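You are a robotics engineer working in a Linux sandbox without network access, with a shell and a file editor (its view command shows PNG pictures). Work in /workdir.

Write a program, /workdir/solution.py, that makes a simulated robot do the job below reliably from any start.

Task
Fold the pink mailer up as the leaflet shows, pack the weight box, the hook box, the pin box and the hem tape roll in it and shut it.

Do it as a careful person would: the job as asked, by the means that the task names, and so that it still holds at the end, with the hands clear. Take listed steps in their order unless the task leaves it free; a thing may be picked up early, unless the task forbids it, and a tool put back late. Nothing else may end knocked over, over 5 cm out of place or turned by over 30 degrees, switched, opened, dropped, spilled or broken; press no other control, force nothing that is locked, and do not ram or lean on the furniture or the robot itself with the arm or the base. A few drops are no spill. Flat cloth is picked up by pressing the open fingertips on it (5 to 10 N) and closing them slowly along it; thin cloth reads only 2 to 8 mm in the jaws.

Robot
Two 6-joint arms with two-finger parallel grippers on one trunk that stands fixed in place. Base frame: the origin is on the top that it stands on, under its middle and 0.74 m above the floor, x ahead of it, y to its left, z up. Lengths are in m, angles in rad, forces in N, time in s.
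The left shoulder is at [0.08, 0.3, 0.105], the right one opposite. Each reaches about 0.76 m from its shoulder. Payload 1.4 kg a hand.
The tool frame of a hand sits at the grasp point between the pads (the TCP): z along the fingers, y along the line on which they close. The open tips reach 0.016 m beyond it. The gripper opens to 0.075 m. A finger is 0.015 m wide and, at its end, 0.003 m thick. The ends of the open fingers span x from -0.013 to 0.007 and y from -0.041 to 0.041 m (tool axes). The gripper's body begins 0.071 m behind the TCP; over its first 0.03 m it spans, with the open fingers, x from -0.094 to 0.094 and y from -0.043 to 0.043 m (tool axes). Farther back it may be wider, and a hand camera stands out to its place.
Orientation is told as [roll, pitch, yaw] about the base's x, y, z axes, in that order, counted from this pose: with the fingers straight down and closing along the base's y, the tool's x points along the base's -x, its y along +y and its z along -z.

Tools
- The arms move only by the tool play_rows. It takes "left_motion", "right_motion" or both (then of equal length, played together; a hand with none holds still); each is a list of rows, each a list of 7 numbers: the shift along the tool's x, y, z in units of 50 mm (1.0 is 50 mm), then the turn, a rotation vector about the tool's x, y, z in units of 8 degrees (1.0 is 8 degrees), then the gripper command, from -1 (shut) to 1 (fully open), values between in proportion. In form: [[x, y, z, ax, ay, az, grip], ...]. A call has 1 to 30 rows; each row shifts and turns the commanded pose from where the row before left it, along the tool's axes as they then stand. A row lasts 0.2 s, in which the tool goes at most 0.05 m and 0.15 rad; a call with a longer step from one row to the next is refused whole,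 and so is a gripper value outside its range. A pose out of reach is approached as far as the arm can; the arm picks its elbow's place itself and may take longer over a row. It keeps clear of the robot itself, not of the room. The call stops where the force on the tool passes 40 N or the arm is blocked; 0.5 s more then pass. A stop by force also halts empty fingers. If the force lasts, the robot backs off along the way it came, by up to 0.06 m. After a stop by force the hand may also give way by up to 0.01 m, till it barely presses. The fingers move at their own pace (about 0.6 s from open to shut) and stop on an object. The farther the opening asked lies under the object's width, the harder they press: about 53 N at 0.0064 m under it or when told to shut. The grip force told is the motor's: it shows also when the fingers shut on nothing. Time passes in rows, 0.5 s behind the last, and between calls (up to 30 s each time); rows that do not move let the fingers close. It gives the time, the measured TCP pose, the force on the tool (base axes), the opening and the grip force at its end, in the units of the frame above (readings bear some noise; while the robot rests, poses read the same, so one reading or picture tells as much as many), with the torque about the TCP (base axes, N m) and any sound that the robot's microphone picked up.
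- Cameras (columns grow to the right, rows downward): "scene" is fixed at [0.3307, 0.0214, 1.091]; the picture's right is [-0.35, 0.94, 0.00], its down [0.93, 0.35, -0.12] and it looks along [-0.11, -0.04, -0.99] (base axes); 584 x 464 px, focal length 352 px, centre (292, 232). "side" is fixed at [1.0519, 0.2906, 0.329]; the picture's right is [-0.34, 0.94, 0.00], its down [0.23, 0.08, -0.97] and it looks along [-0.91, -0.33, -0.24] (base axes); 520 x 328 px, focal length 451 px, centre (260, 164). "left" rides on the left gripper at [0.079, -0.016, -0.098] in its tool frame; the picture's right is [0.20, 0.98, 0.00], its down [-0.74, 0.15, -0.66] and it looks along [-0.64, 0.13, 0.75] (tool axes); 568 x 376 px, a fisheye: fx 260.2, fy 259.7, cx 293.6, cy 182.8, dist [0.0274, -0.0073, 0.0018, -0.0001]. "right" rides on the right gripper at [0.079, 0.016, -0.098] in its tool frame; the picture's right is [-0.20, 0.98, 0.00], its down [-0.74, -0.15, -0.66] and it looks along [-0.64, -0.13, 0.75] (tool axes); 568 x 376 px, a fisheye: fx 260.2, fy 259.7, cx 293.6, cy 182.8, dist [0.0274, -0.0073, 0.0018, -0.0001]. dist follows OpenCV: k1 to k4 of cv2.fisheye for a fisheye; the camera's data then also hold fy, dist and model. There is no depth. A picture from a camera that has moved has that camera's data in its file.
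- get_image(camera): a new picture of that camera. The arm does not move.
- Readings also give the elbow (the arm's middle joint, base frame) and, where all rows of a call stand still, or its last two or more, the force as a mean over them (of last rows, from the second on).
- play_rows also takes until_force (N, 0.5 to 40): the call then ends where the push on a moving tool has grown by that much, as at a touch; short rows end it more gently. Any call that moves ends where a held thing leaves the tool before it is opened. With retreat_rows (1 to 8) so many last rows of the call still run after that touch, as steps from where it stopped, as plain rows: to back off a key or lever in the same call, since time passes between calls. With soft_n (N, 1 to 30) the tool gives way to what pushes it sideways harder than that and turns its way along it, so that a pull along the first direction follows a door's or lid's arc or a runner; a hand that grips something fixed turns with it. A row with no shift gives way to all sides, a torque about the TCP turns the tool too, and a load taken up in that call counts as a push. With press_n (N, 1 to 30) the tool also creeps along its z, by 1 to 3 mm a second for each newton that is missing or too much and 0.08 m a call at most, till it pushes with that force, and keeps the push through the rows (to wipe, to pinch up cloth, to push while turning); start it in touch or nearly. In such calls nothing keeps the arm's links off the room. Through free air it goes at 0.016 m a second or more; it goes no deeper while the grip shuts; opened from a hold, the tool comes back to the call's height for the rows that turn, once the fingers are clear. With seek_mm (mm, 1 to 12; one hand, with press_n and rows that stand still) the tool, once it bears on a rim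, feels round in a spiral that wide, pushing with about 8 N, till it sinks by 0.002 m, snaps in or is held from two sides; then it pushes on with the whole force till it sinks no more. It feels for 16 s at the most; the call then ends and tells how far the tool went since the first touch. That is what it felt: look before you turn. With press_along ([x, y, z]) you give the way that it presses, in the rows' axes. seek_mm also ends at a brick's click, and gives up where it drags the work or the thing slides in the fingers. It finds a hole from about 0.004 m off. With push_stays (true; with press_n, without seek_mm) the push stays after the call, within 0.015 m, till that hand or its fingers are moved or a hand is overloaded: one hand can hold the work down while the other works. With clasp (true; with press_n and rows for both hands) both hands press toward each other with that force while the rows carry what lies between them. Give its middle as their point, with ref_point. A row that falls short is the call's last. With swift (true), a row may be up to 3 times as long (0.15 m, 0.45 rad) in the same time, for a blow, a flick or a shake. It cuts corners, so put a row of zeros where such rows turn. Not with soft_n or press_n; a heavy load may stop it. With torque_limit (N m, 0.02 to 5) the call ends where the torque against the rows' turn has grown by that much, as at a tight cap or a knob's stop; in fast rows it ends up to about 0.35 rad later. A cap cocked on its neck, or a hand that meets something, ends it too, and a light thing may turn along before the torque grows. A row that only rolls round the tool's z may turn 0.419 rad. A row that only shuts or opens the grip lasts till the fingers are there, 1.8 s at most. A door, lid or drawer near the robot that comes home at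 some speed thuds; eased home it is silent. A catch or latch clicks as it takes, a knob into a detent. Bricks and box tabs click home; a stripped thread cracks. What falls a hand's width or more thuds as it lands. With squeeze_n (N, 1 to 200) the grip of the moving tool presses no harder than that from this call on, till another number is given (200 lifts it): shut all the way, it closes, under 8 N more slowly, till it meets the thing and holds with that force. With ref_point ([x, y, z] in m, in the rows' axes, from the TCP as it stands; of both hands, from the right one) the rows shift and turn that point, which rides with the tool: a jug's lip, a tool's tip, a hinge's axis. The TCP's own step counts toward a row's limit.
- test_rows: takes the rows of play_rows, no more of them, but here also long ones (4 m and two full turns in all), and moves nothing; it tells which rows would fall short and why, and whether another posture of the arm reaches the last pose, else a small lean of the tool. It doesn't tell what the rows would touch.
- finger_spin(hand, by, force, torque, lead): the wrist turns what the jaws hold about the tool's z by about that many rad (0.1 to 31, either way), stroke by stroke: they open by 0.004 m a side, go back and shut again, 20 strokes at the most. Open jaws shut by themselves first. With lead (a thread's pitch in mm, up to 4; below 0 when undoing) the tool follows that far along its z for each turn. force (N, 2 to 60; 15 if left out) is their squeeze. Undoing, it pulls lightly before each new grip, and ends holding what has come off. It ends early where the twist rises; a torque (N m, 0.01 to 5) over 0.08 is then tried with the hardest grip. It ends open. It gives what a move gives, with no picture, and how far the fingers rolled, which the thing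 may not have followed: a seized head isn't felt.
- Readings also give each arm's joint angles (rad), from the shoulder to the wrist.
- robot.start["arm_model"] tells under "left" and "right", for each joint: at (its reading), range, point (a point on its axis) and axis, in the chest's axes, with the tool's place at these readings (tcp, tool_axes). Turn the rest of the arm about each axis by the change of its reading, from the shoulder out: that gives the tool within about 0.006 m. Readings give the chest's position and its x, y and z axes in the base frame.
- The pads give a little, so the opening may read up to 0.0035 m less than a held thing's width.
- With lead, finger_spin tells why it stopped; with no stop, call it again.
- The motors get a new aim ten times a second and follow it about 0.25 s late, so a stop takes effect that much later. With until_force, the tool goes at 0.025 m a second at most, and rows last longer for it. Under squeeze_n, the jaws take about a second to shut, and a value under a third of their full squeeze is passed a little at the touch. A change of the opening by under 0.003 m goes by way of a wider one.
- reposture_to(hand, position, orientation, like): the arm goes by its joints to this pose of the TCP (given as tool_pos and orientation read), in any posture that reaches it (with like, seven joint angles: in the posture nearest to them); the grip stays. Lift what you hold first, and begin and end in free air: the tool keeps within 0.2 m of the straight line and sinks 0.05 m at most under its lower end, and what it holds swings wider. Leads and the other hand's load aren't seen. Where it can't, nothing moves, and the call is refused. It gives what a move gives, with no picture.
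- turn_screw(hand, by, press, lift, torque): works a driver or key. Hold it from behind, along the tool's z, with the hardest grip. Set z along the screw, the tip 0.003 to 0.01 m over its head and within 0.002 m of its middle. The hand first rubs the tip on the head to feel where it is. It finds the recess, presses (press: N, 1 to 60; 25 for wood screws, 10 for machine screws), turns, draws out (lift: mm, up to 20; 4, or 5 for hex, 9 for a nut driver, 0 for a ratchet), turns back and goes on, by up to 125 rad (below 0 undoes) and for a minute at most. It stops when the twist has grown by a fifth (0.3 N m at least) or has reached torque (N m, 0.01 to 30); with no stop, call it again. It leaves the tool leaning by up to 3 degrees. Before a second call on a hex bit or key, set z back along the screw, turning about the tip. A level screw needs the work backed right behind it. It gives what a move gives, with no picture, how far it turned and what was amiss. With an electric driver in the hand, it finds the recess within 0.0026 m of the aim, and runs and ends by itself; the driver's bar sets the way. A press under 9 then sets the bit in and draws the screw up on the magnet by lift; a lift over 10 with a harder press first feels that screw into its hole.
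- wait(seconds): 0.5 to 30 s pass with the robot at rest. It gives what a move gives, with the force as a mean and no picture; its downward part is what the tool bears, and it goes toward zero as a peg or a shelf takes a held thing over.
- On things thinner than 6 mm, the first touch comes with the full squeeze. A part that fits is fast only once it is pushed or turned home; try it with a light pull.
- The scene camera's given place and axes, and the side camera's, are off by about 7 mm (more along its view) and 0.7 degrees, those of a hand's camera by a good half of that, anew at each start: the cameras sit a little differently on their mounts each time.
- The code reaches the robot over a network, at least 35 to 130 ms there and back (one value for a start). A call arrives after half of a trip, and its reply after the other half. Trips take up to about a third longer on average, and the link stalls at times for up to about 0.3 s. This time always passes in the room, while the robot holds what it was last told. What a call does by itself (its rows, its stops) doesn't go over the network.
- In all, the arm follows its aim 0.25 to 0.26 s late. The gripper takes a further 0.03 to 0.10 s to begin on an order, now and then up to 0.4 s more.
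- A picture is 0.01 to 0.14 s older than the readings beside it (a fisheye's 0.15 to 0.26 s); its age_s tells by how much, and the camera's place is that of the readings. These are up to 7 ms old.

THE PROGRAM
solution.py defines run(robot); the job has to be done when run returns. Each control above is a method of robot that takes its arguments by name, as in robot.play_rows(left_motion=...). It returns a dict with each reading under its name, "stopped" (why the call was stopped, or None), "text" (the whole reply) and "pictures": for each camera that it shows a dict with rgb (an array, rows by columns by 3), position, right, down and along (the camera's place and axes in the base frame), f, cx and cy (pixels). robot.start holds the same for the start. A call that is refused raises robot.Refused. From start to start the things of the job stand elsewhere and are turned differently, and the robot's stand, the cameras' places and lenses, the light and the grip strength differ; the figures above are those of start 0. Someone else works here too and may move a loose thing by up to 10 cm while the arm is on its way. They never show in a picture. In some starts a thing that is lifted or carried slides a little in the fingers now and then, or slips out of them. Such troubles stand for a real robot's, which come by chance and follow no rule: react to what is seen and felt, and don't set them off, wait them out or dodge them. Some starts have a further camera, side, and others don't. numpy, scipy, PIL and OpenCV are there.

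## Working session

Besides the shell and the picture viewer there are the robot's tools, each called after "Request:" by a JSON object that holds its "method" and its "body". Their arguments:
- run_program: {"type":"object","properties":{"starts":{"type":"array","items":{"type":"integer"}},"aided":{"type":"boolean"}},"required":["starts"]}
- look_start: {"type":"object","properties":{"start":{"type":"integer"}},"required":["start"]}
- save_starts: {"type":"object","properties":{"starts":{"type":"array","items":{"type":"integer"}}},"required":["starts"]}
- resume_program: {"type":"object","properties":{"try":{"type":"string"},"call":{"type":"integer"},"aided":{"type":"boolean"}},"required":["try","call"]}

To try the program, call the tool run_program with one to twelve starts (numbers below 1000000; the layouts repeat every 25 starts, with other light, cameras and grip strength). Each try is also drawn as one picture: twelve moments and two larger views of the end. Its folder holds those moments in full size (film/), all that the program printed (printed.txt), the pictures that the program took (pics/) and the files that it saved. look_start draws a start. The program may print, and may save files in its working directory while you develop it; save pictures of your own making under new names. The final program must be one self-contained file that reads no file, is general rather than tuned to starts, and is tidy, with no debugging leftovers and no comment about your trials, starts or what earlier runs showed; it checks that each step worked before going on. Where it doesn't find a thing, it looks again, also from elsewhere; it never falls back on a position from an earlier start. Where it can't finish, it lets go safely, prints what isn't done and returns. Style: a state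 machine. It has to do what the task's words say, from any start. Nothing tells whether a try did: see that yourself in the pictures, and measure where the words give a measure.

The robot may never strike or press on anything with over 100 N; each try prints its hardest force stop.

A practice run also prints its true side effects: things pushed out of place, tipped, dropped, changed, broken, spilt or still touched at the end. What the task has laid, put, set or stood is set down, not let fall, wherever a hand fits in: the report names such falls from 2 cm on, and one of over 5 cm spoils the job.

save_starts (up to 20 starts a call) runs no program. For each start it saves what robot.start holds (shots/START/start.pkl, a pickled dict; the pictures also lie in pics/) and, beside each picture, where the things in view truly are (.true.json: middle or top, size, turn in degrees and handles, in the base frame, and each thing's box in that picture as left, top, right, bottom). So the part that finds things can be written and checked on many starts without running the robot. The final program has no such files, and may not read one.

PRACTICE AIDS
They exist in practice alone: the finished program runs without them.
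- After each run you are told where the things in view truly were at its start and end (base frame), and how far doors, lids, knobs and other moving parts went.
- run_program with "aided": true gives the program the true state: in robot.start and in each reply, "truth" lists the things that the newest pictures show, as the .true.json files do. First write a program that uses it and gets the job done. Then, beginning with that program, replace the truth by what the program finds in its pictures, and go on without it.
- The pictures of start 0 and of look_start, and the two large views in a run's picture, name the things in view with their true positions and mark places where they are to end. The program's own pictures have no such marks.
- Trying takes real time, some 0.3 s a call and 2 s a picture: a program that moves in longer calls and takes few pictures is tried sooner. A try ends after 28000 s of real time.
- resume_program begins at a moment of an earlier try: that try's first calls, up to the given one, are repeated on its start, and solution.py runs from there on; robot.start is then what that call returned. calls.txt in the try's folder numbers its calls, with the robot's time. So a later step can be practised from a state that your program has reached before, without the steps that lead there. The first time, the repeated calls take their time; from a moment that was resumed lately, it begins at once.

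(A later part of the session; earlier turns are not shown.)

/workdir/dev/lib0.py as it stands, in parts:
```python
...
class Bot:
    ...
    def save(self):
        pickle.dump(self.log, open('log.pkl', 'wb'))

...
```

View /workdir/runs/077_start147/film.png

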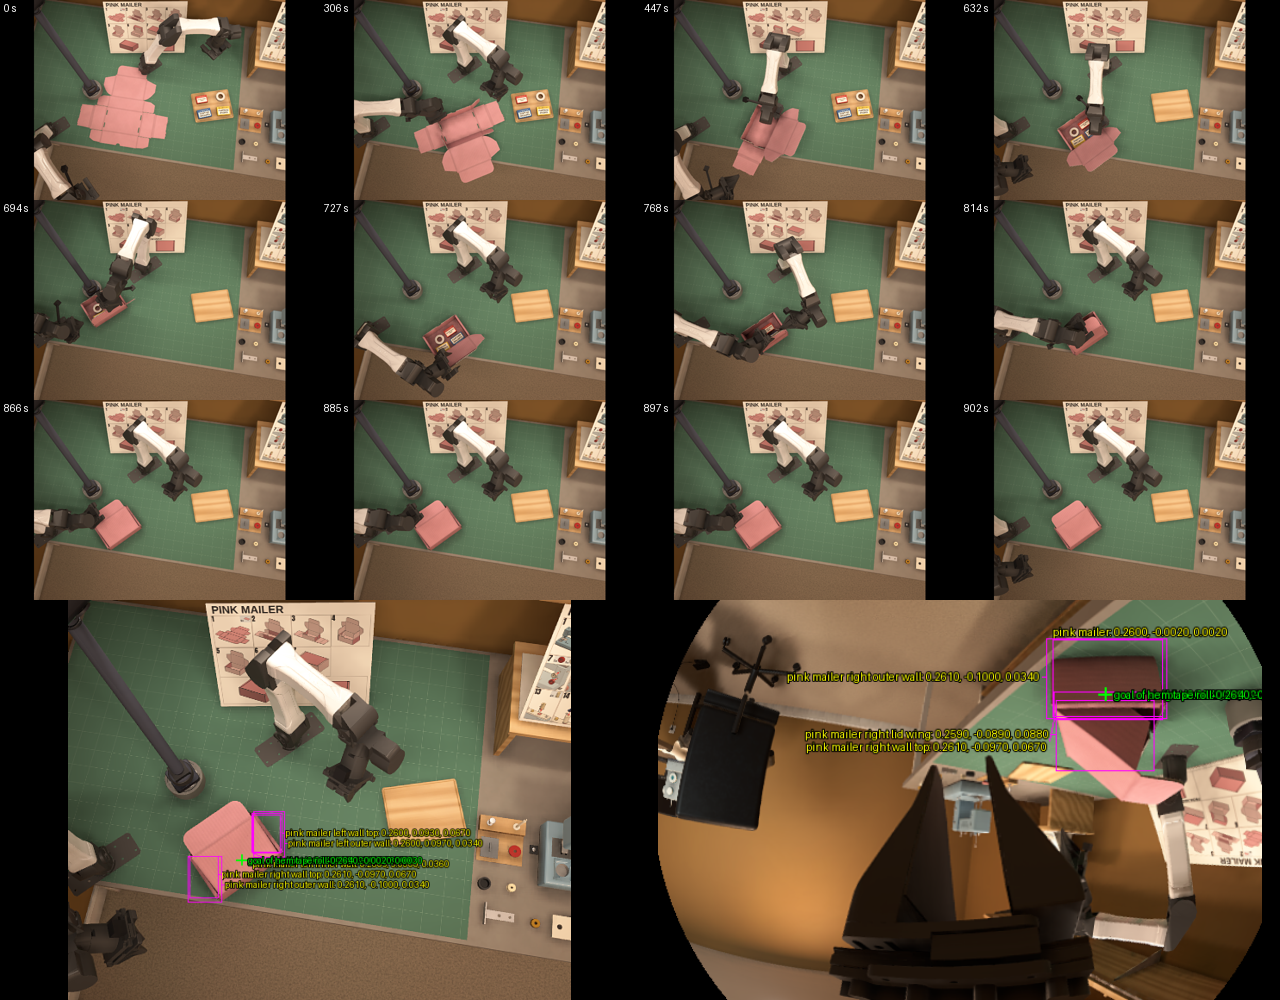

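View /workdir/runs/077_start142/film.png

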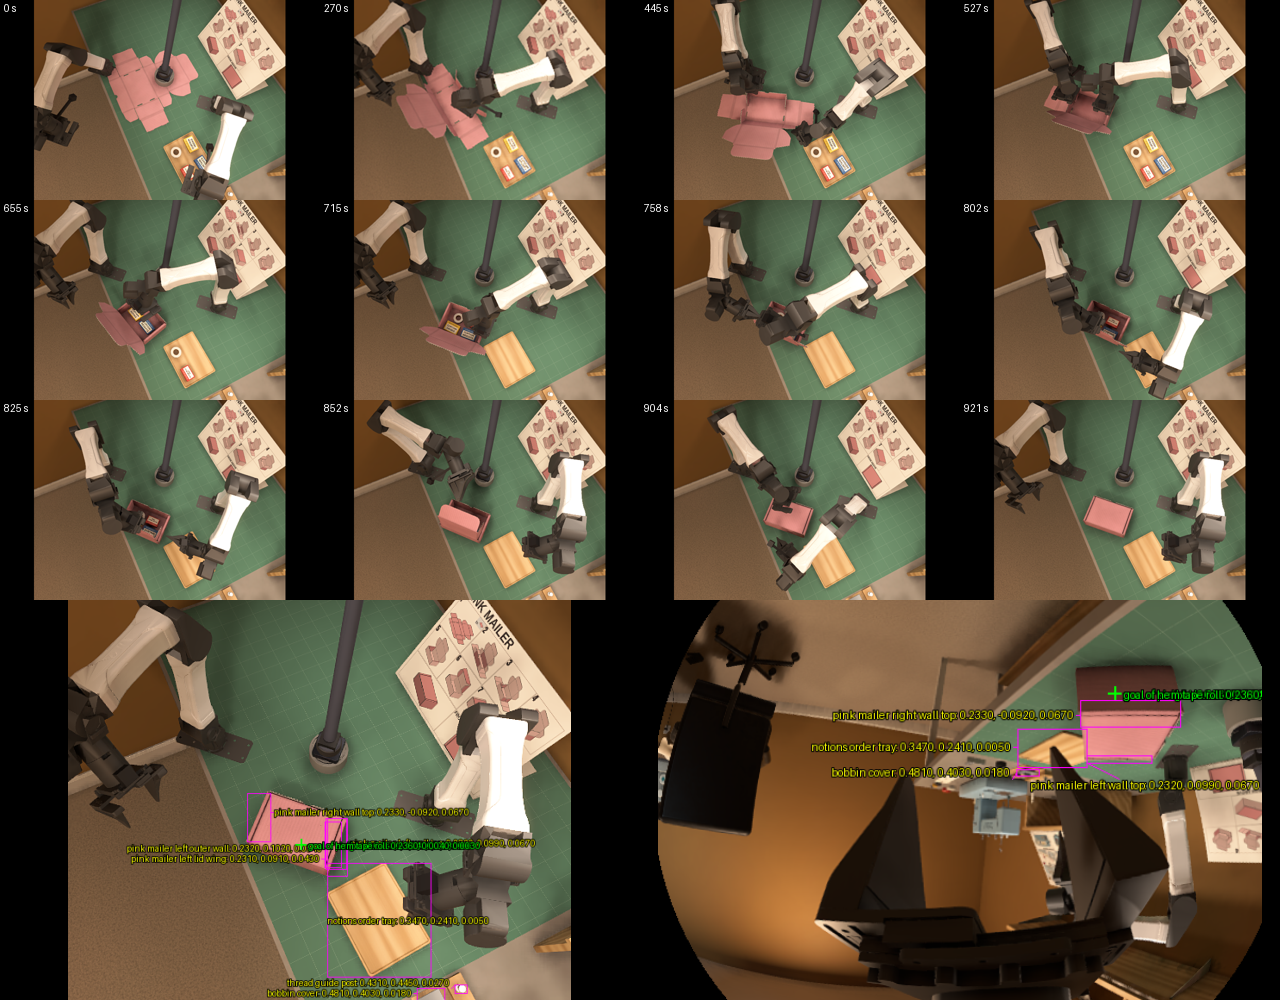

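```bash
cd /workdir; ls runs/077_start142/pics | tail -12; ls runs/077_start142/film; sed -n '/def shut/,/^    def [a-z_]*finish/p' src/g_job.py | head -150; grep -n 'def ' src/g_job.py
```

```text
620_scene.json
620_scene.png
621_left.json
621_left.png
622_right.json
622_right.png
625_scene.json
625_scene.png
626_left.json
626_left.png
627_right.json
627_right.png
00_0s.png
01_270s.png
02_445s.png
03_527s.png
04_655s.png
05_715s.png
06_758s.png
07_802s.png
08_825s.png
09_852s.png
10_904s.png
11_921s.png
    def shut(self):
        """One hand leads the tuck flap in and presses the lid home; the other keeps the box from sliding away."""
        side = self.handier(shut_stages)
        holder, count = OTHER[side], len(TUCKING) + len(HOMING)
        self.park(holder)
        work = self.stroke(shut_stages(self.shape, side), True)
        before, first = self.mailer.frame, work.aims[0]
        aims = self.enter(side, [Aim(reachable(side, first.pose.R, first.pose(TIP) + EZ * 24), first.gap)] + work.aims)
        self.run(side, aims[1:-count])
        self.mailer = self.mailer.folded(dict(zip(('lid', 'tuck flap'), LOWERING[-1])))
        self.look(loose=('lid', 'tuck flap'))
        aims = [aim.moved(self.mailer.frame @ before.inverse()) for aim in work.aims]
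        hold = Stroke(self.rig, backstop_stages(self.shape, holder), self.mailer.frame, self.room,
                      work.balls(slice(-count - 1, None)))
        print('   backstop', round(hold.cost), hold.note)  #DEV
        near, behind = self.enter(holder, hold.aims)
        self.run(holder, [Aim(behind.pose, 0, 6)])
        self.expect({'lid': 91, 'tuck flap': 88})
        stages = [{side: Aim(aim.pose, aim.gap, 5, aim.push), holder: Aim(behind.pose, 0, 5, -aim.push * [0.7, 0.7, 0])}
                  for aim in aims[-count:]]
        self.rig.follow(stages[:-2])
        for stage in stages[-2:]:
            self.together(stage)
        self.rig.rest(DWELL)
        self.together({side: Aim(Frame(p=EZ * 30) @ aims[-1].pose, aims[-1].gap), holder: near})
        self.look()

    def clear_hands(self):
        """Let go of whatever is held, draw both hands back and bring them to where they watch."""
        self.hold = None
        for side in SIDES:
            told = self.rig.told[side]
            if np.linalg.norm(told.pose.p - WATCH_POSE[side].p) > 40:
                self.rig.move(side, [Aim(told.pose, told.gap)] + [Aim(told.pose, min(FULL_GAP, self.rig.gap(side) + 24))] * 3,
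                              loose=True, squeeze_n=200)
                self.withdraw(side, 50)
        self.look(shift=20, loose=('front wall', 'back wall', 'lid'))
        for side in SIDES:
            self.park(side)
        self.outcomes = [{wall: 86 for wall in ('front wall', 'back wall') if self.angle(wall) > 100}, {}]
        self.look()

    def recover(self):
        """Clear the hands, trying anew if an arm is held up on its way."""
        for _ in range(3 * (self.tray is not None)):
            with suppress(Trouble):
                return self.clear_hands()


# ---------------------------------------------------------------- the state machine

class State:
    """A step of the job: how to do it, how to tell that it is done, and the earlier steps that must still hold."""

    def __init__(self, name, act, done, needs=()):
        self.name, self.act, self.done, self.needs = name, act, done, needs
        self.tries = 0


def states_of(job):
    def folded(crease, least):
        return lambda: job.angle(crease) >= least

    def ear(side, wall, usual):
        name = f'{side} {wall} ear'
        return State(f'fold in the {name}', lambda: job.fold_ear(name, usual),
                     lambda: side in job.locked or job.angle(name) >= EAR_IN)

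    def flap(side, usual):
        return State(f'roll in the {side} wall', lambda: job.fold_flap(side, usual), lambda: side in job.locked,
                     [f'fold in the {end} {wall} ear' for end in SIDES for wall in ('front', 'back')])

    def packing(name):
        return State(f'pack the {name}', lambda: job.pack(name), lambda: name in job.packed, ['set the box near the tray'])

    def wing(side):
        name = f'{side} lid wing'
        return State(f'fold the {name}', lambda: job.fold_wing(side),
                     lambda: job.angle(name) >= (70 if job.angle('tuck flap') < 35 else 50), ['set the box between the arms'])

    return [
        State('survey the table', job.survey, lambda: job.surveyed),
        State('fold up the front wall', job.raise_front_wall, folded('front wall', 72)),
        State('fold up the back wall', job.raise_back_wall, folded('back wall', 52)),
        ear('right', 'front', vec(240, -55, 275)), ear('right', 'back', vec(230, -55, 270)),
        ear('left', 'front', vec(250, -75, 270)), ear('left', 'back', vec(250, -75, 270)),
        flap('left', vec(250, -85, 270)), flap('right', vec(230, 10, 285)),
        State('set the box near the tray', job.move_to_pack, lambda: job.stands_for('packing')),
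        packing('weight box'), packing('hook box'),
        State('push the first two boxes back', job.make_room, lambda: job.swept),
        packing('pin box'), packing('hem tape roll'),
        State('set the box between the arms', job.move_to_finish, lambda: job.stands_for('shutting')),
        wing('right'), wing('left'),
        State('fold the tuck flap', job.crease_tuck, folded('tuck flap', 35)),
        State('shut the lid', job.shut, lambda: job.angle('lid') >= 84 and job.angle('tuck flap') >= 78,
              ['fold the right lid wing', 'fold the left lid wing', 'fold the tuck flap']),
    ]


def work_through(job, states, most_tries=4):
    """Go from state to state; returns those that are not done."""
    numbers, number = {state.name: number for number, state in enumerate(states)}, 0
    while number < len(states):
        state = states[number]
        lapsed = [numbers[name] for name in state.needs if not states[numbers[name]].done()]
        if state.done():
            number += 1
        elif lapsed:
            number = min(lapsed)
        elif state.tries == most_tries:
            break
        else:
            state.tries += 1
            print(state.name)
            try:
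                state.act()
            except Trouble as trouble:
                print(f'  {trouble}')
                job.recover()
    return states[number:]


def run(robot):
    job = Job(robot)
    try:
        undone = work_through(job, states_of(job))
    finally:
        job.recover()
    print('Not done: ' + '; '.join(state.name for state in undone) if undone else 'The mailer is packed and shut.')
13:    def __init__(self, robot):
23:    def shape(self):
27:    def room(self):
30:    def angle(self, crease):
33:    def go(self, side, pose, gap=0.0):
37:    def park(self, side):
41:    def withdraw(self, side, distance=40.0):
45:    def stroke(self, stages, alike=False):
51:    def refer(self, side, aims, panel='floor', most=30.0):
60:    def enter(self, side, aims, panel='floor'):
65:    def press(self, side, aims):
74:    def viewpoints(self, side, count=6):
90:    def survey(self):
115:    def survey_tray(self, scenes):
120:    def expect(self, angles):
125:    def look(self, *hands, shift=8.0, loose=()):
143:    def surprises(self):
151:    def inside(self, point):
155:    def standing(self, point):
160:    def spot(self, name, pictures, near, reach):
169:    def hunt(self, name, side):
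182:    def crowding(self, centres, yaw, packing=False, passing=False):
200:    def effort(self, stages, frame):
204:    def station(self, usual, tasks, later=(), packing=False):
240:    def way_to(self, goal):
258:    def take_hold(self, side, grip):
273:    def carry(self, frames):
280:    def let_go(self):
287:    def legs(self, grips, frames, last_side, others):
315:    def bring(self, grips, goal, last_side=None, others=None):
331:    def drag_to_edge(self):
358:    def fold_wall(self, wall):
377:    def raise_front_wall(self):
381:    def raise_back_wall(self):
388:    def fold_ear(self, ear, usual):
403:    def hold_for_flap(self, side, usual):
421:        def holding(roll=0, yielding=False):
427:    def fold_flap(self, side, usual):
450:    def seat_tabs(self, side):
470:    def together(self, aims):
473:    def run(self, side, aims):
478:    def obstacles(self, name):
482:    def choose_grip(self, name, side, place):
496:    def halfway(self, name, side):
507:    def approach(self, name, side, place):
524:    def pick_up(self, name, side, pose):
531:    def carrying_way(self, name, side, pose, grip, place):
540:    def lower(self, name, side, grip, place):
552:    def transfer(self, name, side, place):
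573:    def pack(self, name, side='left'):
588:    def make_room(self, side='left'):
595:    def move_box(self, purpose, usual, tasks, later=()):
603:    def handle(self, goal):
605:        def cost(grips, handicap):
614:    def stands_for(self, purpose):
621:    def move_to_pack(self):
627:    def move_to_finish(self):
637:    def handier(self, stages_of):
648:    def tuck_holding(self, side):
651:    def hold_lid(self, side):
674:    def fold_wing(self, side):
693:    def crease_tuck(self):
712:    def shut(self):
739:    def clear_hands(self):
754:    def recover(self):
766:    def __init__(self, name, act, done, needs=()):
771:def states_of(job):
772:    def folded(crease, least):
775:    def ear(side, wall, usual):
780:    def flap(side, usual):
784:    def packing(name):
787:    def wing(side):
811:def work_through(job, states, most_tries=4):
834:def run(robot):
```

```bash
cd /workdir; cat > /tmp/ends.py <<'E'
import glob,json,sys,os
import numpy as np, cv2
from PIL import Image
run=sys.argv[1]; tiles=[]
for d in sorted(glob.glob(f'runs/{run}_start*')):
    row=[]
    for cam in ('scene','right'):
        f=sorted(glob.glob(d+f'/pics/*_{cam}.png'))[-1]
        im=np.array(Image.open(f).convert('RGB'))
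        hsv=cv2.cvtColor(im,cv2.COLOR_RGB2HSV)
        r,g,b=[im[...,i].astype(float) for i in range(3)]
        m=((r>1.25*g)&(b>0.80*g)&(r>120)).astype(np.uint8)
        m=cv2.morphologyEx(m,cv2.MORPH_OPEN,np.ones((7,7)))
        n,l,st,c=cv2.connectedComponentsWithStats(m)
        k=1+np.argmax(st[1:,4]) if n>1 else 0
        x,y=c[k].astype(int); h=60 if cam=='scene' else 80
        p=np.pad(im,((h,h),(h,h),(0,0)))[y:y+2*h,x:x+2*h]
        p=cv2.resize(p,(260,260),interpolation=cv2.INTER_CUBIC)
        cv2.putText(p,d[-3:],(4,16),0,0.55,(255,255,0),1)
        row.append(p)
    tiles.append(np.hstack(row))
while len(tiles)%3: tiles.append(tiles[0]*0)
Image.fromarray(np.vstack([np.hstack(tiles[i:i+3]) for i in range(0,len(tiles),3)])).save('/tmp/ends.png')
E
python3 /tmp/ends.py 077
```

```text
(no output)
```

View /tmp/ends.png

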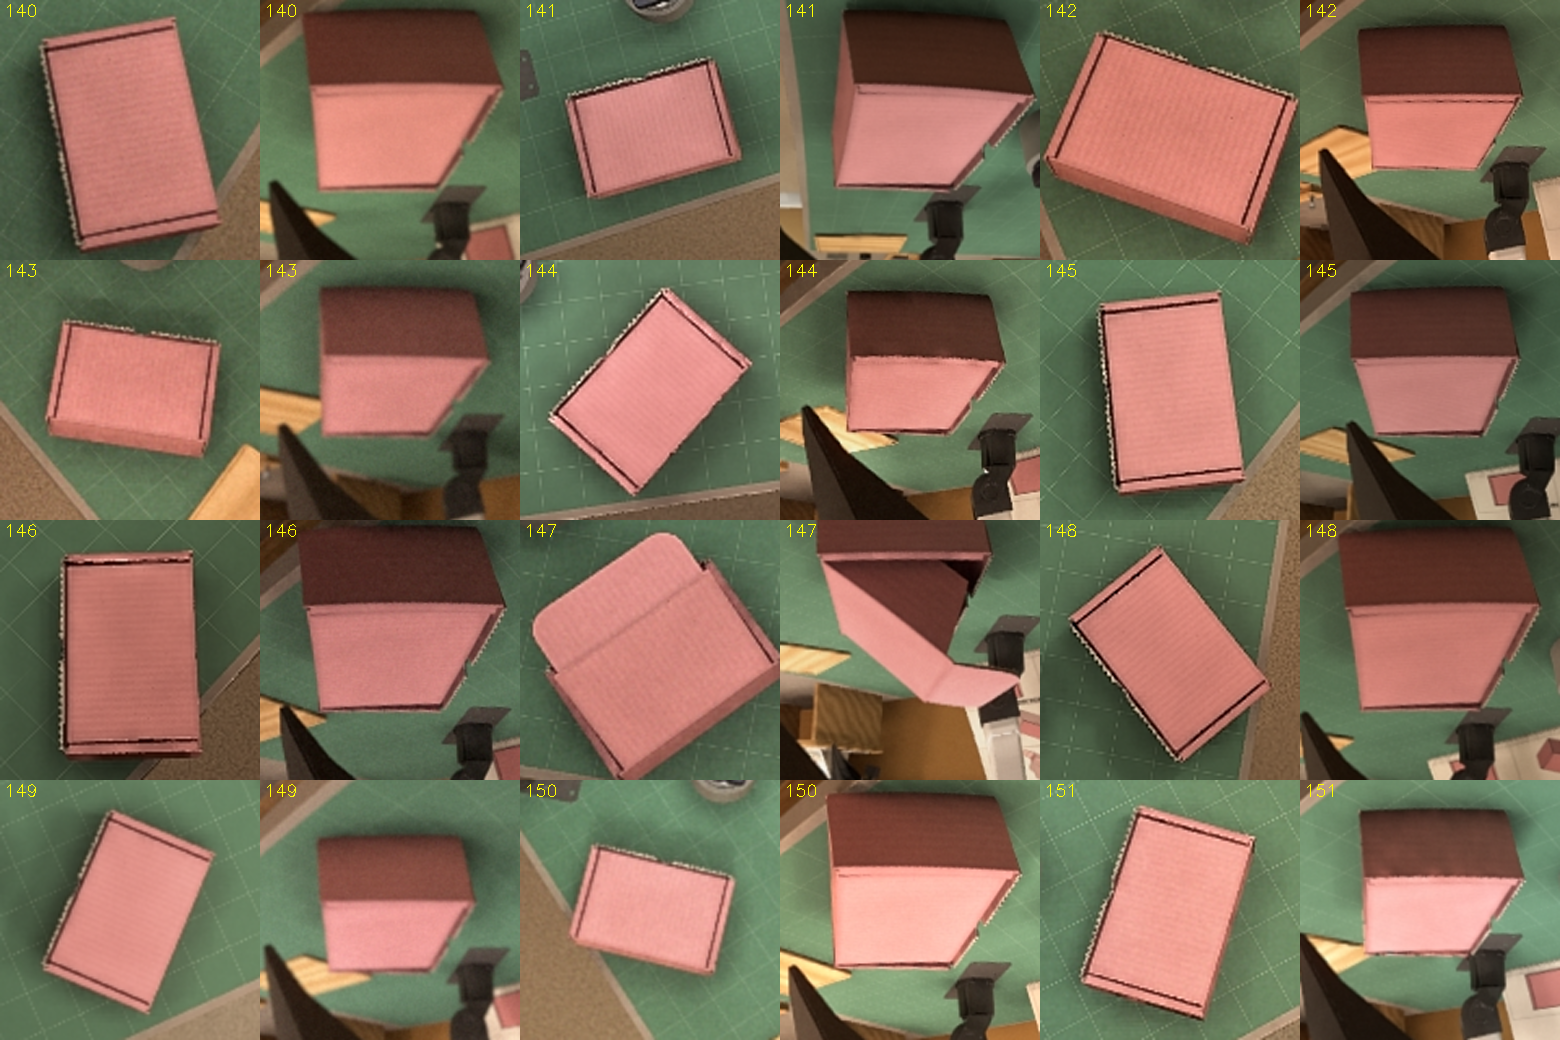

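```bash
cd /workdir; sed -n 118,150p src/g_job.py; sed -n 627,712p src/g_job.py; grep -n 'LOWERING\|TUCKING\|HOMING' src/*.py; sed -n '/^def tuck_stages/,/^def backstop_stages/p' src/f_job.py src/e_plan.py; cat runs/077_start147/calls.txt | sed -n 490,590p | awk '{printf "%s:%s:%s ", $1,$2,substr($4,1,5)}'
```

```text
            self.spot(name, scenes, self.tray[0].p, 150)

    def expect(self, angles):
        """Note a fold that is about to be made; it may come off wholly, in part or not at all."""
        self.outcomes = [{name: share * angle + (1 - share) * self.angle(name) for name, angle in angles.items()}
                         for share in (1, 0.5, 0)]

    def look(self, *hands, shift=8.0, loose=()):
        """Bring what is known of the mailer up to date, with the scene camera and those of both hands or of one.

        `loose` creases may have sprung back. Returns the scene picture.
        """
        known, outcomes, self.outcomes = self.mailer.folded(self.fixed), self.outcomes or [{}], []
        guesses = [known.folded(angles) for angles in outcomes]
        doubts = [20 if name in outcomes[0] or name in loose else 1.2 if name in self.fixed
                  else 5 if abs(known.angles[name]) > 10 else 3 for name in CREASES]
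        contents = [np.r_[known.frame(vec(x, y, 14)), 22] for x in range(-66, 67, 22) for y in (-32, 0, 32) if self.packed]
        pictures = [self.eyes.take('scene', contents)] + [self.eyes.take(side) for side in hands or SIDES]
        doubt = np.r_[shift, shift, shift / 2.5, doubts]
        self.mailer = self.eyes.track(pictures, guesses, doubt)
        self.mailer = self.eyes.reconsider(pictures, self.mailer, self.surprises(), doubt)
        for picture in pictures[1:]:
            self.eyes.inform_arm(picture.camera, self.eyes.stray(picture))
        return pictures[0]

    def surprises(self):
        """Ways in which the ears and flaps at the box's open ends may have sprung back or been missed."""
        ends = [side for side in SIDES if side not in self.locked and self.angle('back wall') > 30]
        flaps = [dict(zip(flap_parts(side), angles)) for side in ends for angles in FLAP_MISHAPS
                 if np.abs(np.subtract(angles, [self.angle(part) for part in flap_parts(side)])).sum() > 30]
        return flaps + [{ear: angle} for side in ends for ear in end_parts(side)[3:] for angle in (-35, 0, 40)
                        if self.angle(ear) >= EAR_IN and self.angle(f'{side} outer wall') < 22]

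    def move_to_finish(self):
        """Set the box where the lid's remaining folds can be made; it creeps toward its front with each wing."""
        open_wings = [side for side in SIDES if self.angle(f'{side} lid wing') < 50]
        later = self.shape.folded(dict.fromkeys(WINGS, 88)).moved(Frame(p=-EY * 11 * len(open_wings)))
        holding = [self.tuck_holding(OTHER[side]) for side in open_wings]
        closing = [shut_stages(later.folded(CREASED), 'right')]
        if self.angle('tuck flap') < 35:
            closing.append(tuck_stages(later, 'right'))
        self.move_box('shutting', vec(275, 0, 270), holding or closing, closing if holding else ())

    def handier(self, stages_of):
        """The hand that has more room for a stroke on the lid; if neither has enough, the box is set elsewhere first."""
        self.let_go()
        costs = {side: handicap + self.effort(stages_of(self.shape, side), self.mailer.frame)
                 for side, handicap in zip(SIDES, (200, 0))}
        print('   handier', {side: np.round(cost).item() for side, cost in costs.items()})  #DEV
        if min(costs.values()) < 450:
            return min(costs, key=costs.get)
        self.move_to_finish()
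        return 'right'

    def tuck_holding(self, side):
        return [finding(side, TUCK_GRIPS[side], self.shape), gripping(side, TUCK_GRIPS[side], self.shape)]

    def hold_lid(self, side):
        """Stand the lid upright by its tuck flap, clear of the hand that will fold a wing, and bear down on it.

        The springy lid shoves the box forward, so the hand goes after it.
        """
        holder = OTHER[side]
        self.let_go()
        if self.effort(self.tuck_holding(holder), self.mailer.frame) > 200:
            self.move_to_finish()
        self.park(side)
        shape = self.shape.folded(TUCK_GRIPS[holder][0].angles)
        work = Stroke(self.rig, wing_stages(shape, side), self.mailer.frame, self.room)
        hold = Stroke(self.rig, self.tuck_holding(holder), self.mailer.frame, self.room, work.balls(), True)
        print('   hold', round(hold.cost), hold.note)  #DEV
        grip = TUCK_GRIPS[holder][hold.chain[0]]
        self.take_hold(holder, grip)
        for _ in range(3):
            upright = self.mailer.frame @ Frame(p=-EY * 4) @ grip.pose
            self.rig.move(holder, [Aim(self.rig.told[holder].pose, 0, push=-EZ * PIN), Aim(upright, 0, SLOW, -EZ * PIN)])
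            self.look(loose=('lid', 'tuck flap'))
            if self.angle('lid') > -6:
                break

    def fold_wing(self, side):
        holder = OTHER[side]
        self.hold_lid(side)
        held, push = self.rig.pose(holder), self.rig.push_for(holder, self.rig.lag(holder)) - EZ * PIN
        wing = f'{side} lid wing'
        angles = wing_angles(self.angle(wing))
        _, *aims = self.enter(side, self.stroke(wing_stages(self.shape, side)).aims, 'lid')
        for number, angle in enumerate(angles):
            aim = aims.pop(0)
            self.expect({wing: angle})
            self.rig.follow([{side: aim, holder: Aim(held, 0, push=push - aim.push / 2)}], holder, 4)
            if number % 2 and number < len(angles) - 1:
                aims = self.refer(side, aims, 'lid')
        self.rig.rest(4)
        for aim in aims:
            self.together({side: aim, holder: Aim(held, 0, push=push)})
        self.outcomes = [{wing: angle} for angle in (88, 44, 0)]
        self.look()

    def crease_tuck(self):
        side = self.handier(tuck_stages)
        self.park(OTHER[side])
        aims = self.stroke(tuck_stages(self.shape, side), True).aims
        first = self.shape.folded(dict(zip(('lid', 'tuck flap'), TUCK_STOPS[0]))).moved(self.mailer.frame)
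        shift = (self.mailer.panel_frames()['tuck flap'] @ first.panel_frames()['tuck flap'].inverse())(aims[0].pose(TIP))
        pose = at_tip(aims[0].pose.R, shift)
        before = self.mailer.frame
        _, pinch = self.enter(side, [Aim(backed(side, pose, 48), 40), Aim(pose, 40, 12)], 'tuck flap')
        pose, aims = at_tip(pose.R, pinch.pose(TIP)), [aim.moved(self.mailer.frame @ before.inverse()) for aim in aims]
        self.rig.move(side, [Aim(pose, 40, 12)] + [Aim(pose, gap) for gap in (20, 10, 0, 0)])
        if self.rig.gap(side) < 1:
            raise Trouble('the fingers missed the tuck flap')
        self.expect(CREASED)
        self.run(side, [Aim(aim.pose, 0, 8, aim.push) for aim in aims[:-1]])
        last = aims[-2].pose
        self.rig.move(side, [Aim(last, 0)] + [Aim(last, 36)] * 3 + aims[-1:])
        self.look(shift=12)

    def shut(self):
src/f_job.py:276:LOWERING = [(30, 66, 0, 62), (43, 74, 0, 62)]
src/f_job.py:277:TUCKING = [(47, 92, 9), (51, 107, 6), (55, 115, 0), (64, 114, -1), (72, 112, -1)]
src/f_job.py:278:HOMING = [(75, 102, 17, 50), (79, 98, 6, 60), (85, 93, 3, 64), (92, 89, 0, 64)]
src/f_job.py:284:    for row in [first] + [row for row in LOWERING if row[0] > first[0] + 8] + TUCKING + HOMING:
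src/f_job.py:289:        rear = frames['lid'](vec(0, TUCK_HINGE - 37, -hand[0] if row in TUCKING else 1))
src/f_job.py:290:        if row in TUCKING:
src/f_job.py:294:        tips = rear - half if row in HOMING else front + half
src/f_job.py:295:        if row in HOMING:
src/g_job.py:715:        holder, count = OTHER[side], len(TUCKING) + len(HOMING)
src/g_job.py:721:        self.mailer = self.mailer.folded(dict(zip(('lid', 'tuck flap'), LOWERING[-1])))
def tuck_stages(shape, side):
    """The lid's and the tuck flap's angles while a pinch creases the flap, then draws the lid and its wings down."""
    pinches, stages = tuck_pinches(side, (15, 30, 45, 60, 75), [(x, 26) for x in (0, 25, 50)]), []
    for lid, tuck in TUCK_STOPS:
        state = shape.folded({'lid': lid, 'tuck flap': tuck})
        frame = state.panel_frames()['tuck flap']
        stages.append(hand_stage(side, [frame @ pinch for pinch in pinches], state.blocks(['tuck flap']), 3.0, -EZ * 2))
    return stages + [hand_stage(side, [frame @ Frame(p=EY * 46) @ pinch for pinch in pinches], state.blocks(['tuck flap']), 36.0)]


# Shutting with one open hand: the front finger bears the tuck flap down and bends it in, the rear finger joins in to
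# lower the lid and then presses it home alone. Each stage gives the lid's and the flap's angle, and then either the
# hand's tilt and gap or how far the rear finger stays off the lid.
LOWERING = [(30, 66, 0, 62), (43, 74, 0, 62)]
TUCKING = [(47, 92, 9), (51, 107, 6), (55, 115, 0), (64, 114, -1), (72, 112, -1)]
HOMING = [(75, 102, 17, 50), (79, 98, 6, 60), (85, 93, 3, 64), (92, 89, 0, 64)]


def shut_stages(shape, side):
    ways, stages = [(sway, camera) for sway in (-36, -24, -12, 0, 12, 24, 36) for camera in (0, 180)], []
    first = shape.angles['lid'], shape.angles['tuck flap'] + 3, 0, 62
    for row in [first] + [row for row in LOWERING if row[0] > first[0] + 8] + TUCKING + HOMING:
        lid, tuck, *hand = row
        state = shape.folded({'lid': lid, 'tuck flap': tuck})
        frames = state.panel_frames()
        front = frames['tuck flap'](vec(0, TUCK_HINGE + 37, 1))
        rear = frames['lid'](vec(0, TUCK_HINGE - 37, -hand[0] if row in TUCKING else 1))
        if row in TUCKING:
            hand = np.degrees(np.arctan2(*(rear - front)[:0:-1])), np.linalg.norm(rear - front)
        tilt, gap = hand
        half = vec(0, cosd(tilt), sind(tilt)) * gap / 2
        tips = rear - half if row in HOMING else front + half
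        if row in HOMING:
            push = -EZ * np.interp(lid, (76, 92), (2, 7))
        else:
            push = frames['tuck flap'].R[:, 2] * 0.065 * np.clip(tuck - 52, 0, 50) - EZ * (lid > 52)
        axes = np.array([lean(90, tilt, camera) @ about(EY, sway) for sway, camera in ways])
        blocks = state.blocks(('lid', 'tuck flap', 'front wall') + WINGS)
        stages.append(Stage(side, axes, tips, blocks, gap, push, np.array([(sway / 24) ** 2 for sway, _ in ways])))
    return stages


def backstop_stages(shape, side):
490:779.2:get_i 491:779.3:get_i 492:779.4:get_i 493:782.1:play_ 494:782.2:get_i 495:782.4:get_i 496:782.4:get_i 497:789.7:play_ 498:791.5:play_ 499:791.6:get_i 500:791.8:get_i 501:795.4:play_ 502:802.0:play_ 503:805.8:play_ 504:808.5:play_ 505:808.6:get_i 506:808.7:get_i 507:808.8:get_i 508:813.7:play_ 509:813.8:get_i 510:813.9:get_i 511:817.3:play_ 512:817.4:get_i 513:817.5:get_i 514:817.6:get_i 515:824.3:play_ 516:824.4:get_i 517:824.5:get_i 518:826.4:play_ 519:828.1:play_ 520:829.4:play_ 521:830.3:play_ 522:831.1:play_ 523:832.3:play_ 524:833.1:play_ 525:833.9:play_ 526:835.3:play_ 527:836.5:play_ 528:837.3:play_ 529:838.7:play_ 530:839.6:play_ 531:840.5:play_ 532:841.9:play_ 533:842.7:play_ 534:843.5:play_ 535:844.5:play_ 536:845.3:play_ 537:846.1:play_ 538:847.1:play_ 539:848.1:play_ 540:856.7:wait 541:857.9:play_ 542:858.0:get_i 543:858.1:get_i 544:858.2:get_i 545:864.9:play_ 546:866.1:play_ 547:866.2:get_i 548:866.3:get_i 549:869.1:play_ 550:870.7:play_ 551:872.1:play_ 552:872.2:get_i 553:872.3:get_i 554:872.4:get_i 555:875.2:play_ 556:875.3:get_i 557:875.5:get_i 558:875.6:get_i 559:878.3:play_ 560:878.4:get_i 561:878.5:get_i 562:882.0:play_ 563:883.6:play_ 564:885.0:play_ 565:885.1:get_i 566:885.2:get_i 567:885.3:get_i 568:887.8:play_ 569:887.9:get_i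 570:888.0:get_i 571:888.1:get_i 572:890.9:play_ 573:891.0:get_i 574:891.0:get_i 575:894.1:play_ 576:895.6:play_ 577:897.1:play_ 578:897.1:get_i 579:897.2:get_i 580:897.3:get_i 581:899.9:play_ 582:900.0:get_i 583:900.1:get_i 584:900.2:get_i 585:900.6:get_i 586:900.7:get_i 587:900.8:get_i 588:901.3:get_i 589:901.4:get_i 590:901.5:get_i 
```

```bash
cd /workdir; ls runs/077_start147/pics | grep png | tail -70 | tr '\n' ' '; cat /tmp/cs.py
```

```text
469_left.png 470_right.png 472_scene.png 473_left.png 474_right.png 476_scene.png 477_left.png 478_right.png 480_scene.png 481_left.png 482_right.png 485_scene.png 486_left.png 492_scene.png 493_left.png 500_scene.png 501_left.png 508_scene.png 509_left.png 517_scene.png 518_left.png 519_right.png 521_scene.png 522_left.png 523_right.png 526_scene.png 527_right.png 532_scene.png 533_left.png 534_right.png 536_scene.png 537_right.png 539_scene.png 540_left.png 541_right.png 543_scene.png 544_left.png 569_scene.png 570_left.png 571_right.png 574_scene.png 575_right.png 579_scene.png 580_left.png 581_right.png 583_scene.png 584_left.png 585_right.png 587_scene.png 588_right.png 592_scene.png 593_left.png 594_right.png 596_scene.png 597_left.png 598_right.png 600_scene.png 601_right.png 605_scene.png 606_left.png 607_right.png 609_scene.png 610_left.png 611_right.png 612_scene.png 613_left.png 614_right.png 615_scene.png 616_left.png 617_right.png import sys,glob,cv2,numpy as np,os
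run=glob.glob(f'/workdir/runs/{sys.argv[1]}')[0]; a,b=map(int,sys.argv[2:4]); cams=sys.argv[4].split(',') if len(sys.argv)>4 else ['scene']
step=int(sys.argv[5]) if len(sys.argv)>5 else 1
fs=[f for f in sorted(glob.glob(run+'/pics/*.png')) if a<=int(os.path.basename(f).split('_')[0])<=b and os.path.basename(f)[:-4].split('_')[1] in cams][::step]
ims=[]
for f in fs:
    im=cv2.imread(f)
    if "scene" in f:
        import json; d=json.load(open(f[:-3]+"json")); v=np.array([.22,-.03,0])-d["position"]; u=[np.dot(v,d[k]) for k in ("right","down","along")]; im=cv2.getRectSubPix(im,(360,270),(d["cx"]+d["f"]*u[0]/u[2],d["cy"]+d["f"]*u[1]/u[2]))
    im=cv2.resize(im,(400,300) if len(fs)<=12 else (320,240),interpolation=cv2.INTER_AREA); cv2.putText(im,os.path.basename(f)[:-4],(4,16),0,.55,(0,255,255),2); ims.append(im)
c=4 if len(fs)<=12 else 5
while len(ims)%c: ims.append(0*ims[0])
cv2.imwrite('/tmp/cs.png',np.vstack([np.hstack(ims[i:i+c]) for i in range(0,len(ims),c)])); print(len(fs))
```

```bash
cd /workdir; python3 /tmp/cs.py 077_start147 517 581 scene,left,right; sed -n '/^def backstop_stages/,$p' src/f_job.py; sed -n 245,262p src/f_job.py; sed -n 30,73p src/g_job.py; sed -n 470,477p src/g_job.py
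```

```text
26
def backstop_stages(shape, side):
    """Stages that set the fingertips behind the back wall."""
    blocks = [block for lid in (36, 72) for block in shape.folded({'lid': lid}).moved(Frame(p=-EY * 7)).blocks()]
    return [pointing(side, vec(0, HALF_WIDTH + away, 48), blocks, -EY * force) for away, force in ((26, 0), (-1, 4))]

def wing_stages(shape, side):
    """Stages that lead the fingertips round a lid wing's crease from behind, and let it spring back."""
    wing = f'{side} lid wing'

    def behind(angle, depth, force=None):
        return riding(side, shape.folded({wing: angle}), wing,
                      vec(END[side] * np.interp(angle, (10, 35, 100), (124, 129, 123)), 203, depth), force)

    first = shape.angles[wing]
    pushes = [behind(angle, -4, 0) for angle in wing_angles(first)]
    return [behind(first, -26)] + pushes + [behind(126, -8), behind(105, -9), behind(80, -30)]


CREASED = {'lid': 7, 'tuck flap': 50}
TUCK_STOPS = [(-5, 0), (-10, 25), (-14, 50), (-14, 75), (-14, 100), (8, 78), (26, 60), (42, 48), (16, 52)]


    def angle(self, crease):
        return self.mailer.angles[crease]

    def go(self, side, pose, gap=0.0):
        self.eyes.inform_arm(side)
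        self.rig.travel(side, pose, gap, self.room + self.mailer.blocks())

    def park(self, side):
        if np.linalg.norm(self.rig.told[side].pose.p - WATCH_POSE[side].p) > 5:
            self.go(side, WATCH_POSE[side], self.rig.told[side].gap)

    def withdraw(self, side, distance=40.0):
        told = self.rig.told[side]
        self.rig.move(side, [Aim(told.pose, told.gap), Aim(backed(side, told.pose, distance), told.gap, 20)])

    def stroke(self, stages, alike=False):
        """The way through the stages from where the mailer lies, clear of the other arm as it stands."""
        stroke = Stroke(self.rig, stages, self.mailer.frame, self.room, self.rig.balls(OTHER[stages[0].side]), alike)
        print('   stroke', stroke.side, round(stroke.cost), stroke.note)  #DEV
        return stroke

    def refer(self, side, aims, panel='floor', most=30.0):
        """Look with a hand's camera, and return its aims carried along to where a panel is now seen."""
        before = self.mailer.panel_frames()[panel]
        self.look(side)
        change = self.mailer.panel_frames()[panel] @ before.inverse()
        if max(np.linalg.norm(change(aim.pose.p) - aim.pose.p) for aim in aims) > most:
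            raise Trouble('the mailer has moved')
        return [aim.moved(change) for aim in aims]

    def enter(self, side, aims, panel='floor'):
        """Bring a hand to the first aim of a stroke; returns the aims as the hand's camera corrects them from there."""
        self.go(side, aims[0].pose, aims[0].gap)
        return self.refer(side, aims, panel)

    def press(self, side, aims):
        """Set the shut fingertips down at the first of some aims and bear on the card; returns the corrected aims."""
        _, *aims = self.enter(side, [Aim(Frame(p=EZ * 21) @ aims[0].pose, 0)] + aims)
        down = Frame(p=-EZ * 8) @ aims[0].pose
        self.rig.move(side, [Aim(down, 0, SLOW), Aim(down, 0, SLOW, aims[0].push[2] * EZ)])
        return aims

    # ---- looking

    def together(self, aims):
        self.rig.play(self.rig.paired_rows(aims), True)

    def run(self, side, aims):
        self.rig.move(side, aims)

    # ---- packing
```

View /tmp/cs.png

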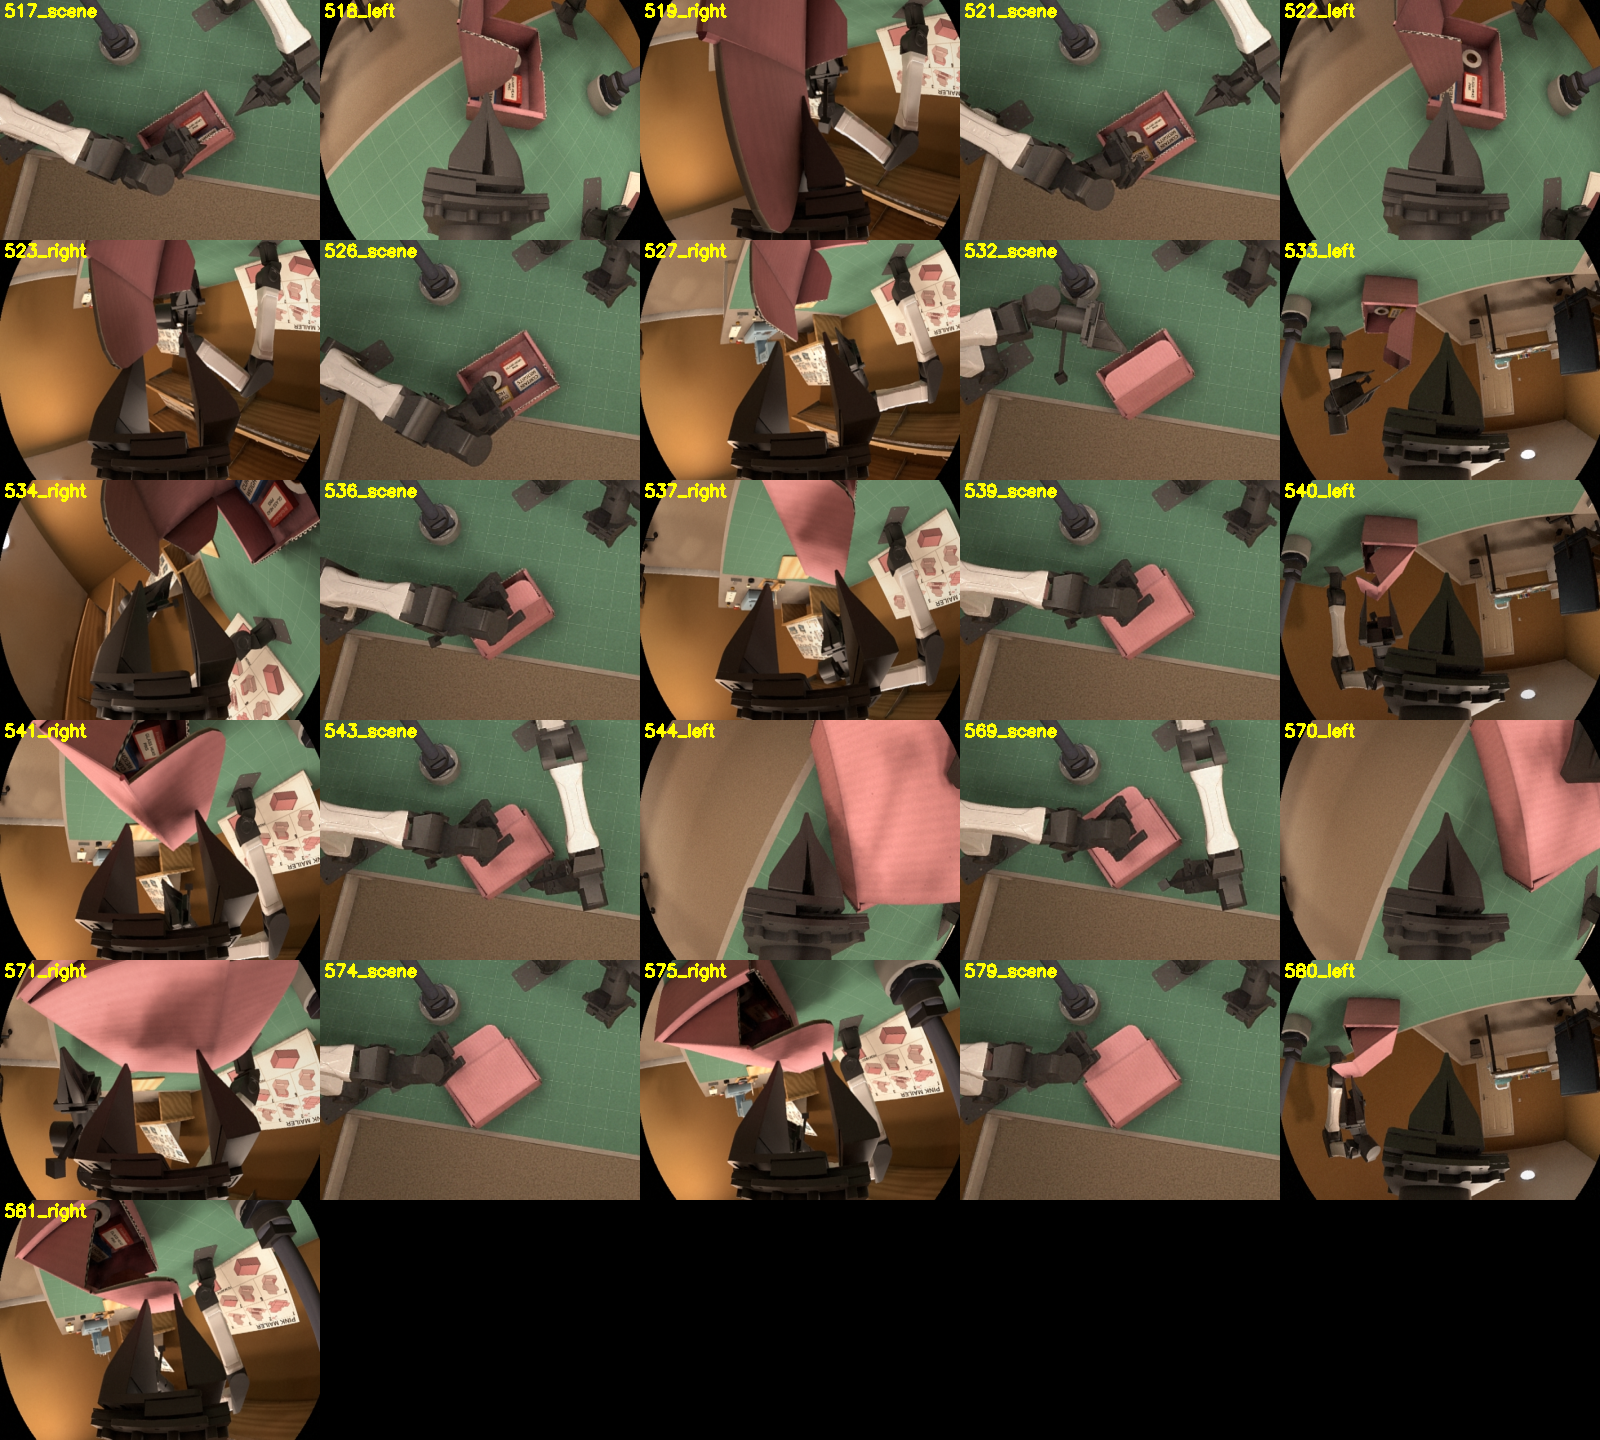

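```bash
cd /workdir; cat > /tmp/pre.py <<'E'
import glob,os,cv2,numpy as np
ims=[]
for d in sorted(glob.glob('runs/077_start*')):
    fs=sorted(glob.glob(d+'/pics/*.png'),key=lambda f:int(os.path.basename(f).split('_')[0]))
    nums=[int(os.path.basename(f).split('_')[0]) for f in fs]
    k=[i for i in range(len(fs)-1) if nums[i+1]-nums[i]>18][-1]
    row=[]
    for f in (fs[k-2],fs[k]):
        im=cv2.imread(f)[0:290,90:480]
        im=cv2.resize(im,(300,223),interpolation=cv2.INTER_AREA)
        cv2.putText(im,d[-3:]+' '+os.path.basename(f)[:-4],(4,16),0,.5,(0,255,255),2); row.append(im)
    ims.append(np.hstack(row))
cv2.imwrite('/tmp/cs.png',np.vstack([np.hstack(ims[i:i+3]) for i in range(0,12,3)]))
E
python3 /tmp/pre.py; sed -n '/def follow/,/^    def [a-z]/p' src/d_motion.py; sed -n '/def paired_rows/,/^    def [a-z]/p' src/d_motion.py;  sed -n '/^def tuck_pinches/,/^def /p' src/f_job.py; cat src/x4.py | head -70
```

```text
    def follow(self, stages, resting=None, most=6.0):
        """Pass through stages of aims, pushing up to `most` newtons harder where the fingertips lag.

        The `resting` hand bears on something firm, so its height is left alone.
        """
        extra = dict.fromkeys(SIDES, np.zeros(3))
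        for aims in stages:
            for _ in range(3):
                self.play(self.paired_rows({side: Aim(aim.pose, aim.gap, aim.step, aim.push + extra[side])
                                            for side, aim in aims.items()}), True)
                lags = {side: self.lag(side) * [1, 1, side != resting] for side in aims}
                self.watch(lags, extra)  #DEV
                for side, lag in lags.items():
                    push = extra[side] + 0.7 * self.push_for(side, lag)
                    extra[side] = push * min(1, most / (np.linalg.norm(push) + 1e-9))
                if max(map(np.linalg.norm, lags.values())) < 4.5:
                    break

    def clearance(self, side, joints, gap, blocks, other):
    def paired_rows(self, aims):
        """Rows that bring both hands to their aims at the same time."""
        count = max(rows_needed(self.told[side], aim) for side, aim in aims.items())
        return {side: blend(self.told[side], aim, count) for side, aim in aims.items()}

    def command(self, side, aim):
def tuck_pinches(side, slants, places):
    """Hand poses on the flat blank that pinch the tuck flap, coming from its free edge or slanting in from the side."""
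    flat = [np.column_stack([np.cross(closing, -EY), closing, -EY]) for closing in (EZ, -EZ)]
    return [at_tip(about(EZ, -END[side] * slant) @ R, vec(END[side] * x, TUCK_HINGE + y, CARD / 2))
            for slant in slants for R in flat for x, y in places]


def tuck_grips(side):
def main(spy):
    job=dev_job(spy,False); dev_states(spy,job,tries=3); job.recover()
Traceback (most recent call last):
  File "/tmp/pre.py", line 6, in <module>
    k=[i for i in range(len(fs)-1) if nums[i+1]-nums[i]>18][-1]
      ~~~~~~~~~~~~~~~~~~~~~~~~~~~~~~~~~~~~~~~~~~~~~~~~~~~~~^^^^
IndexError: list index out of range
```

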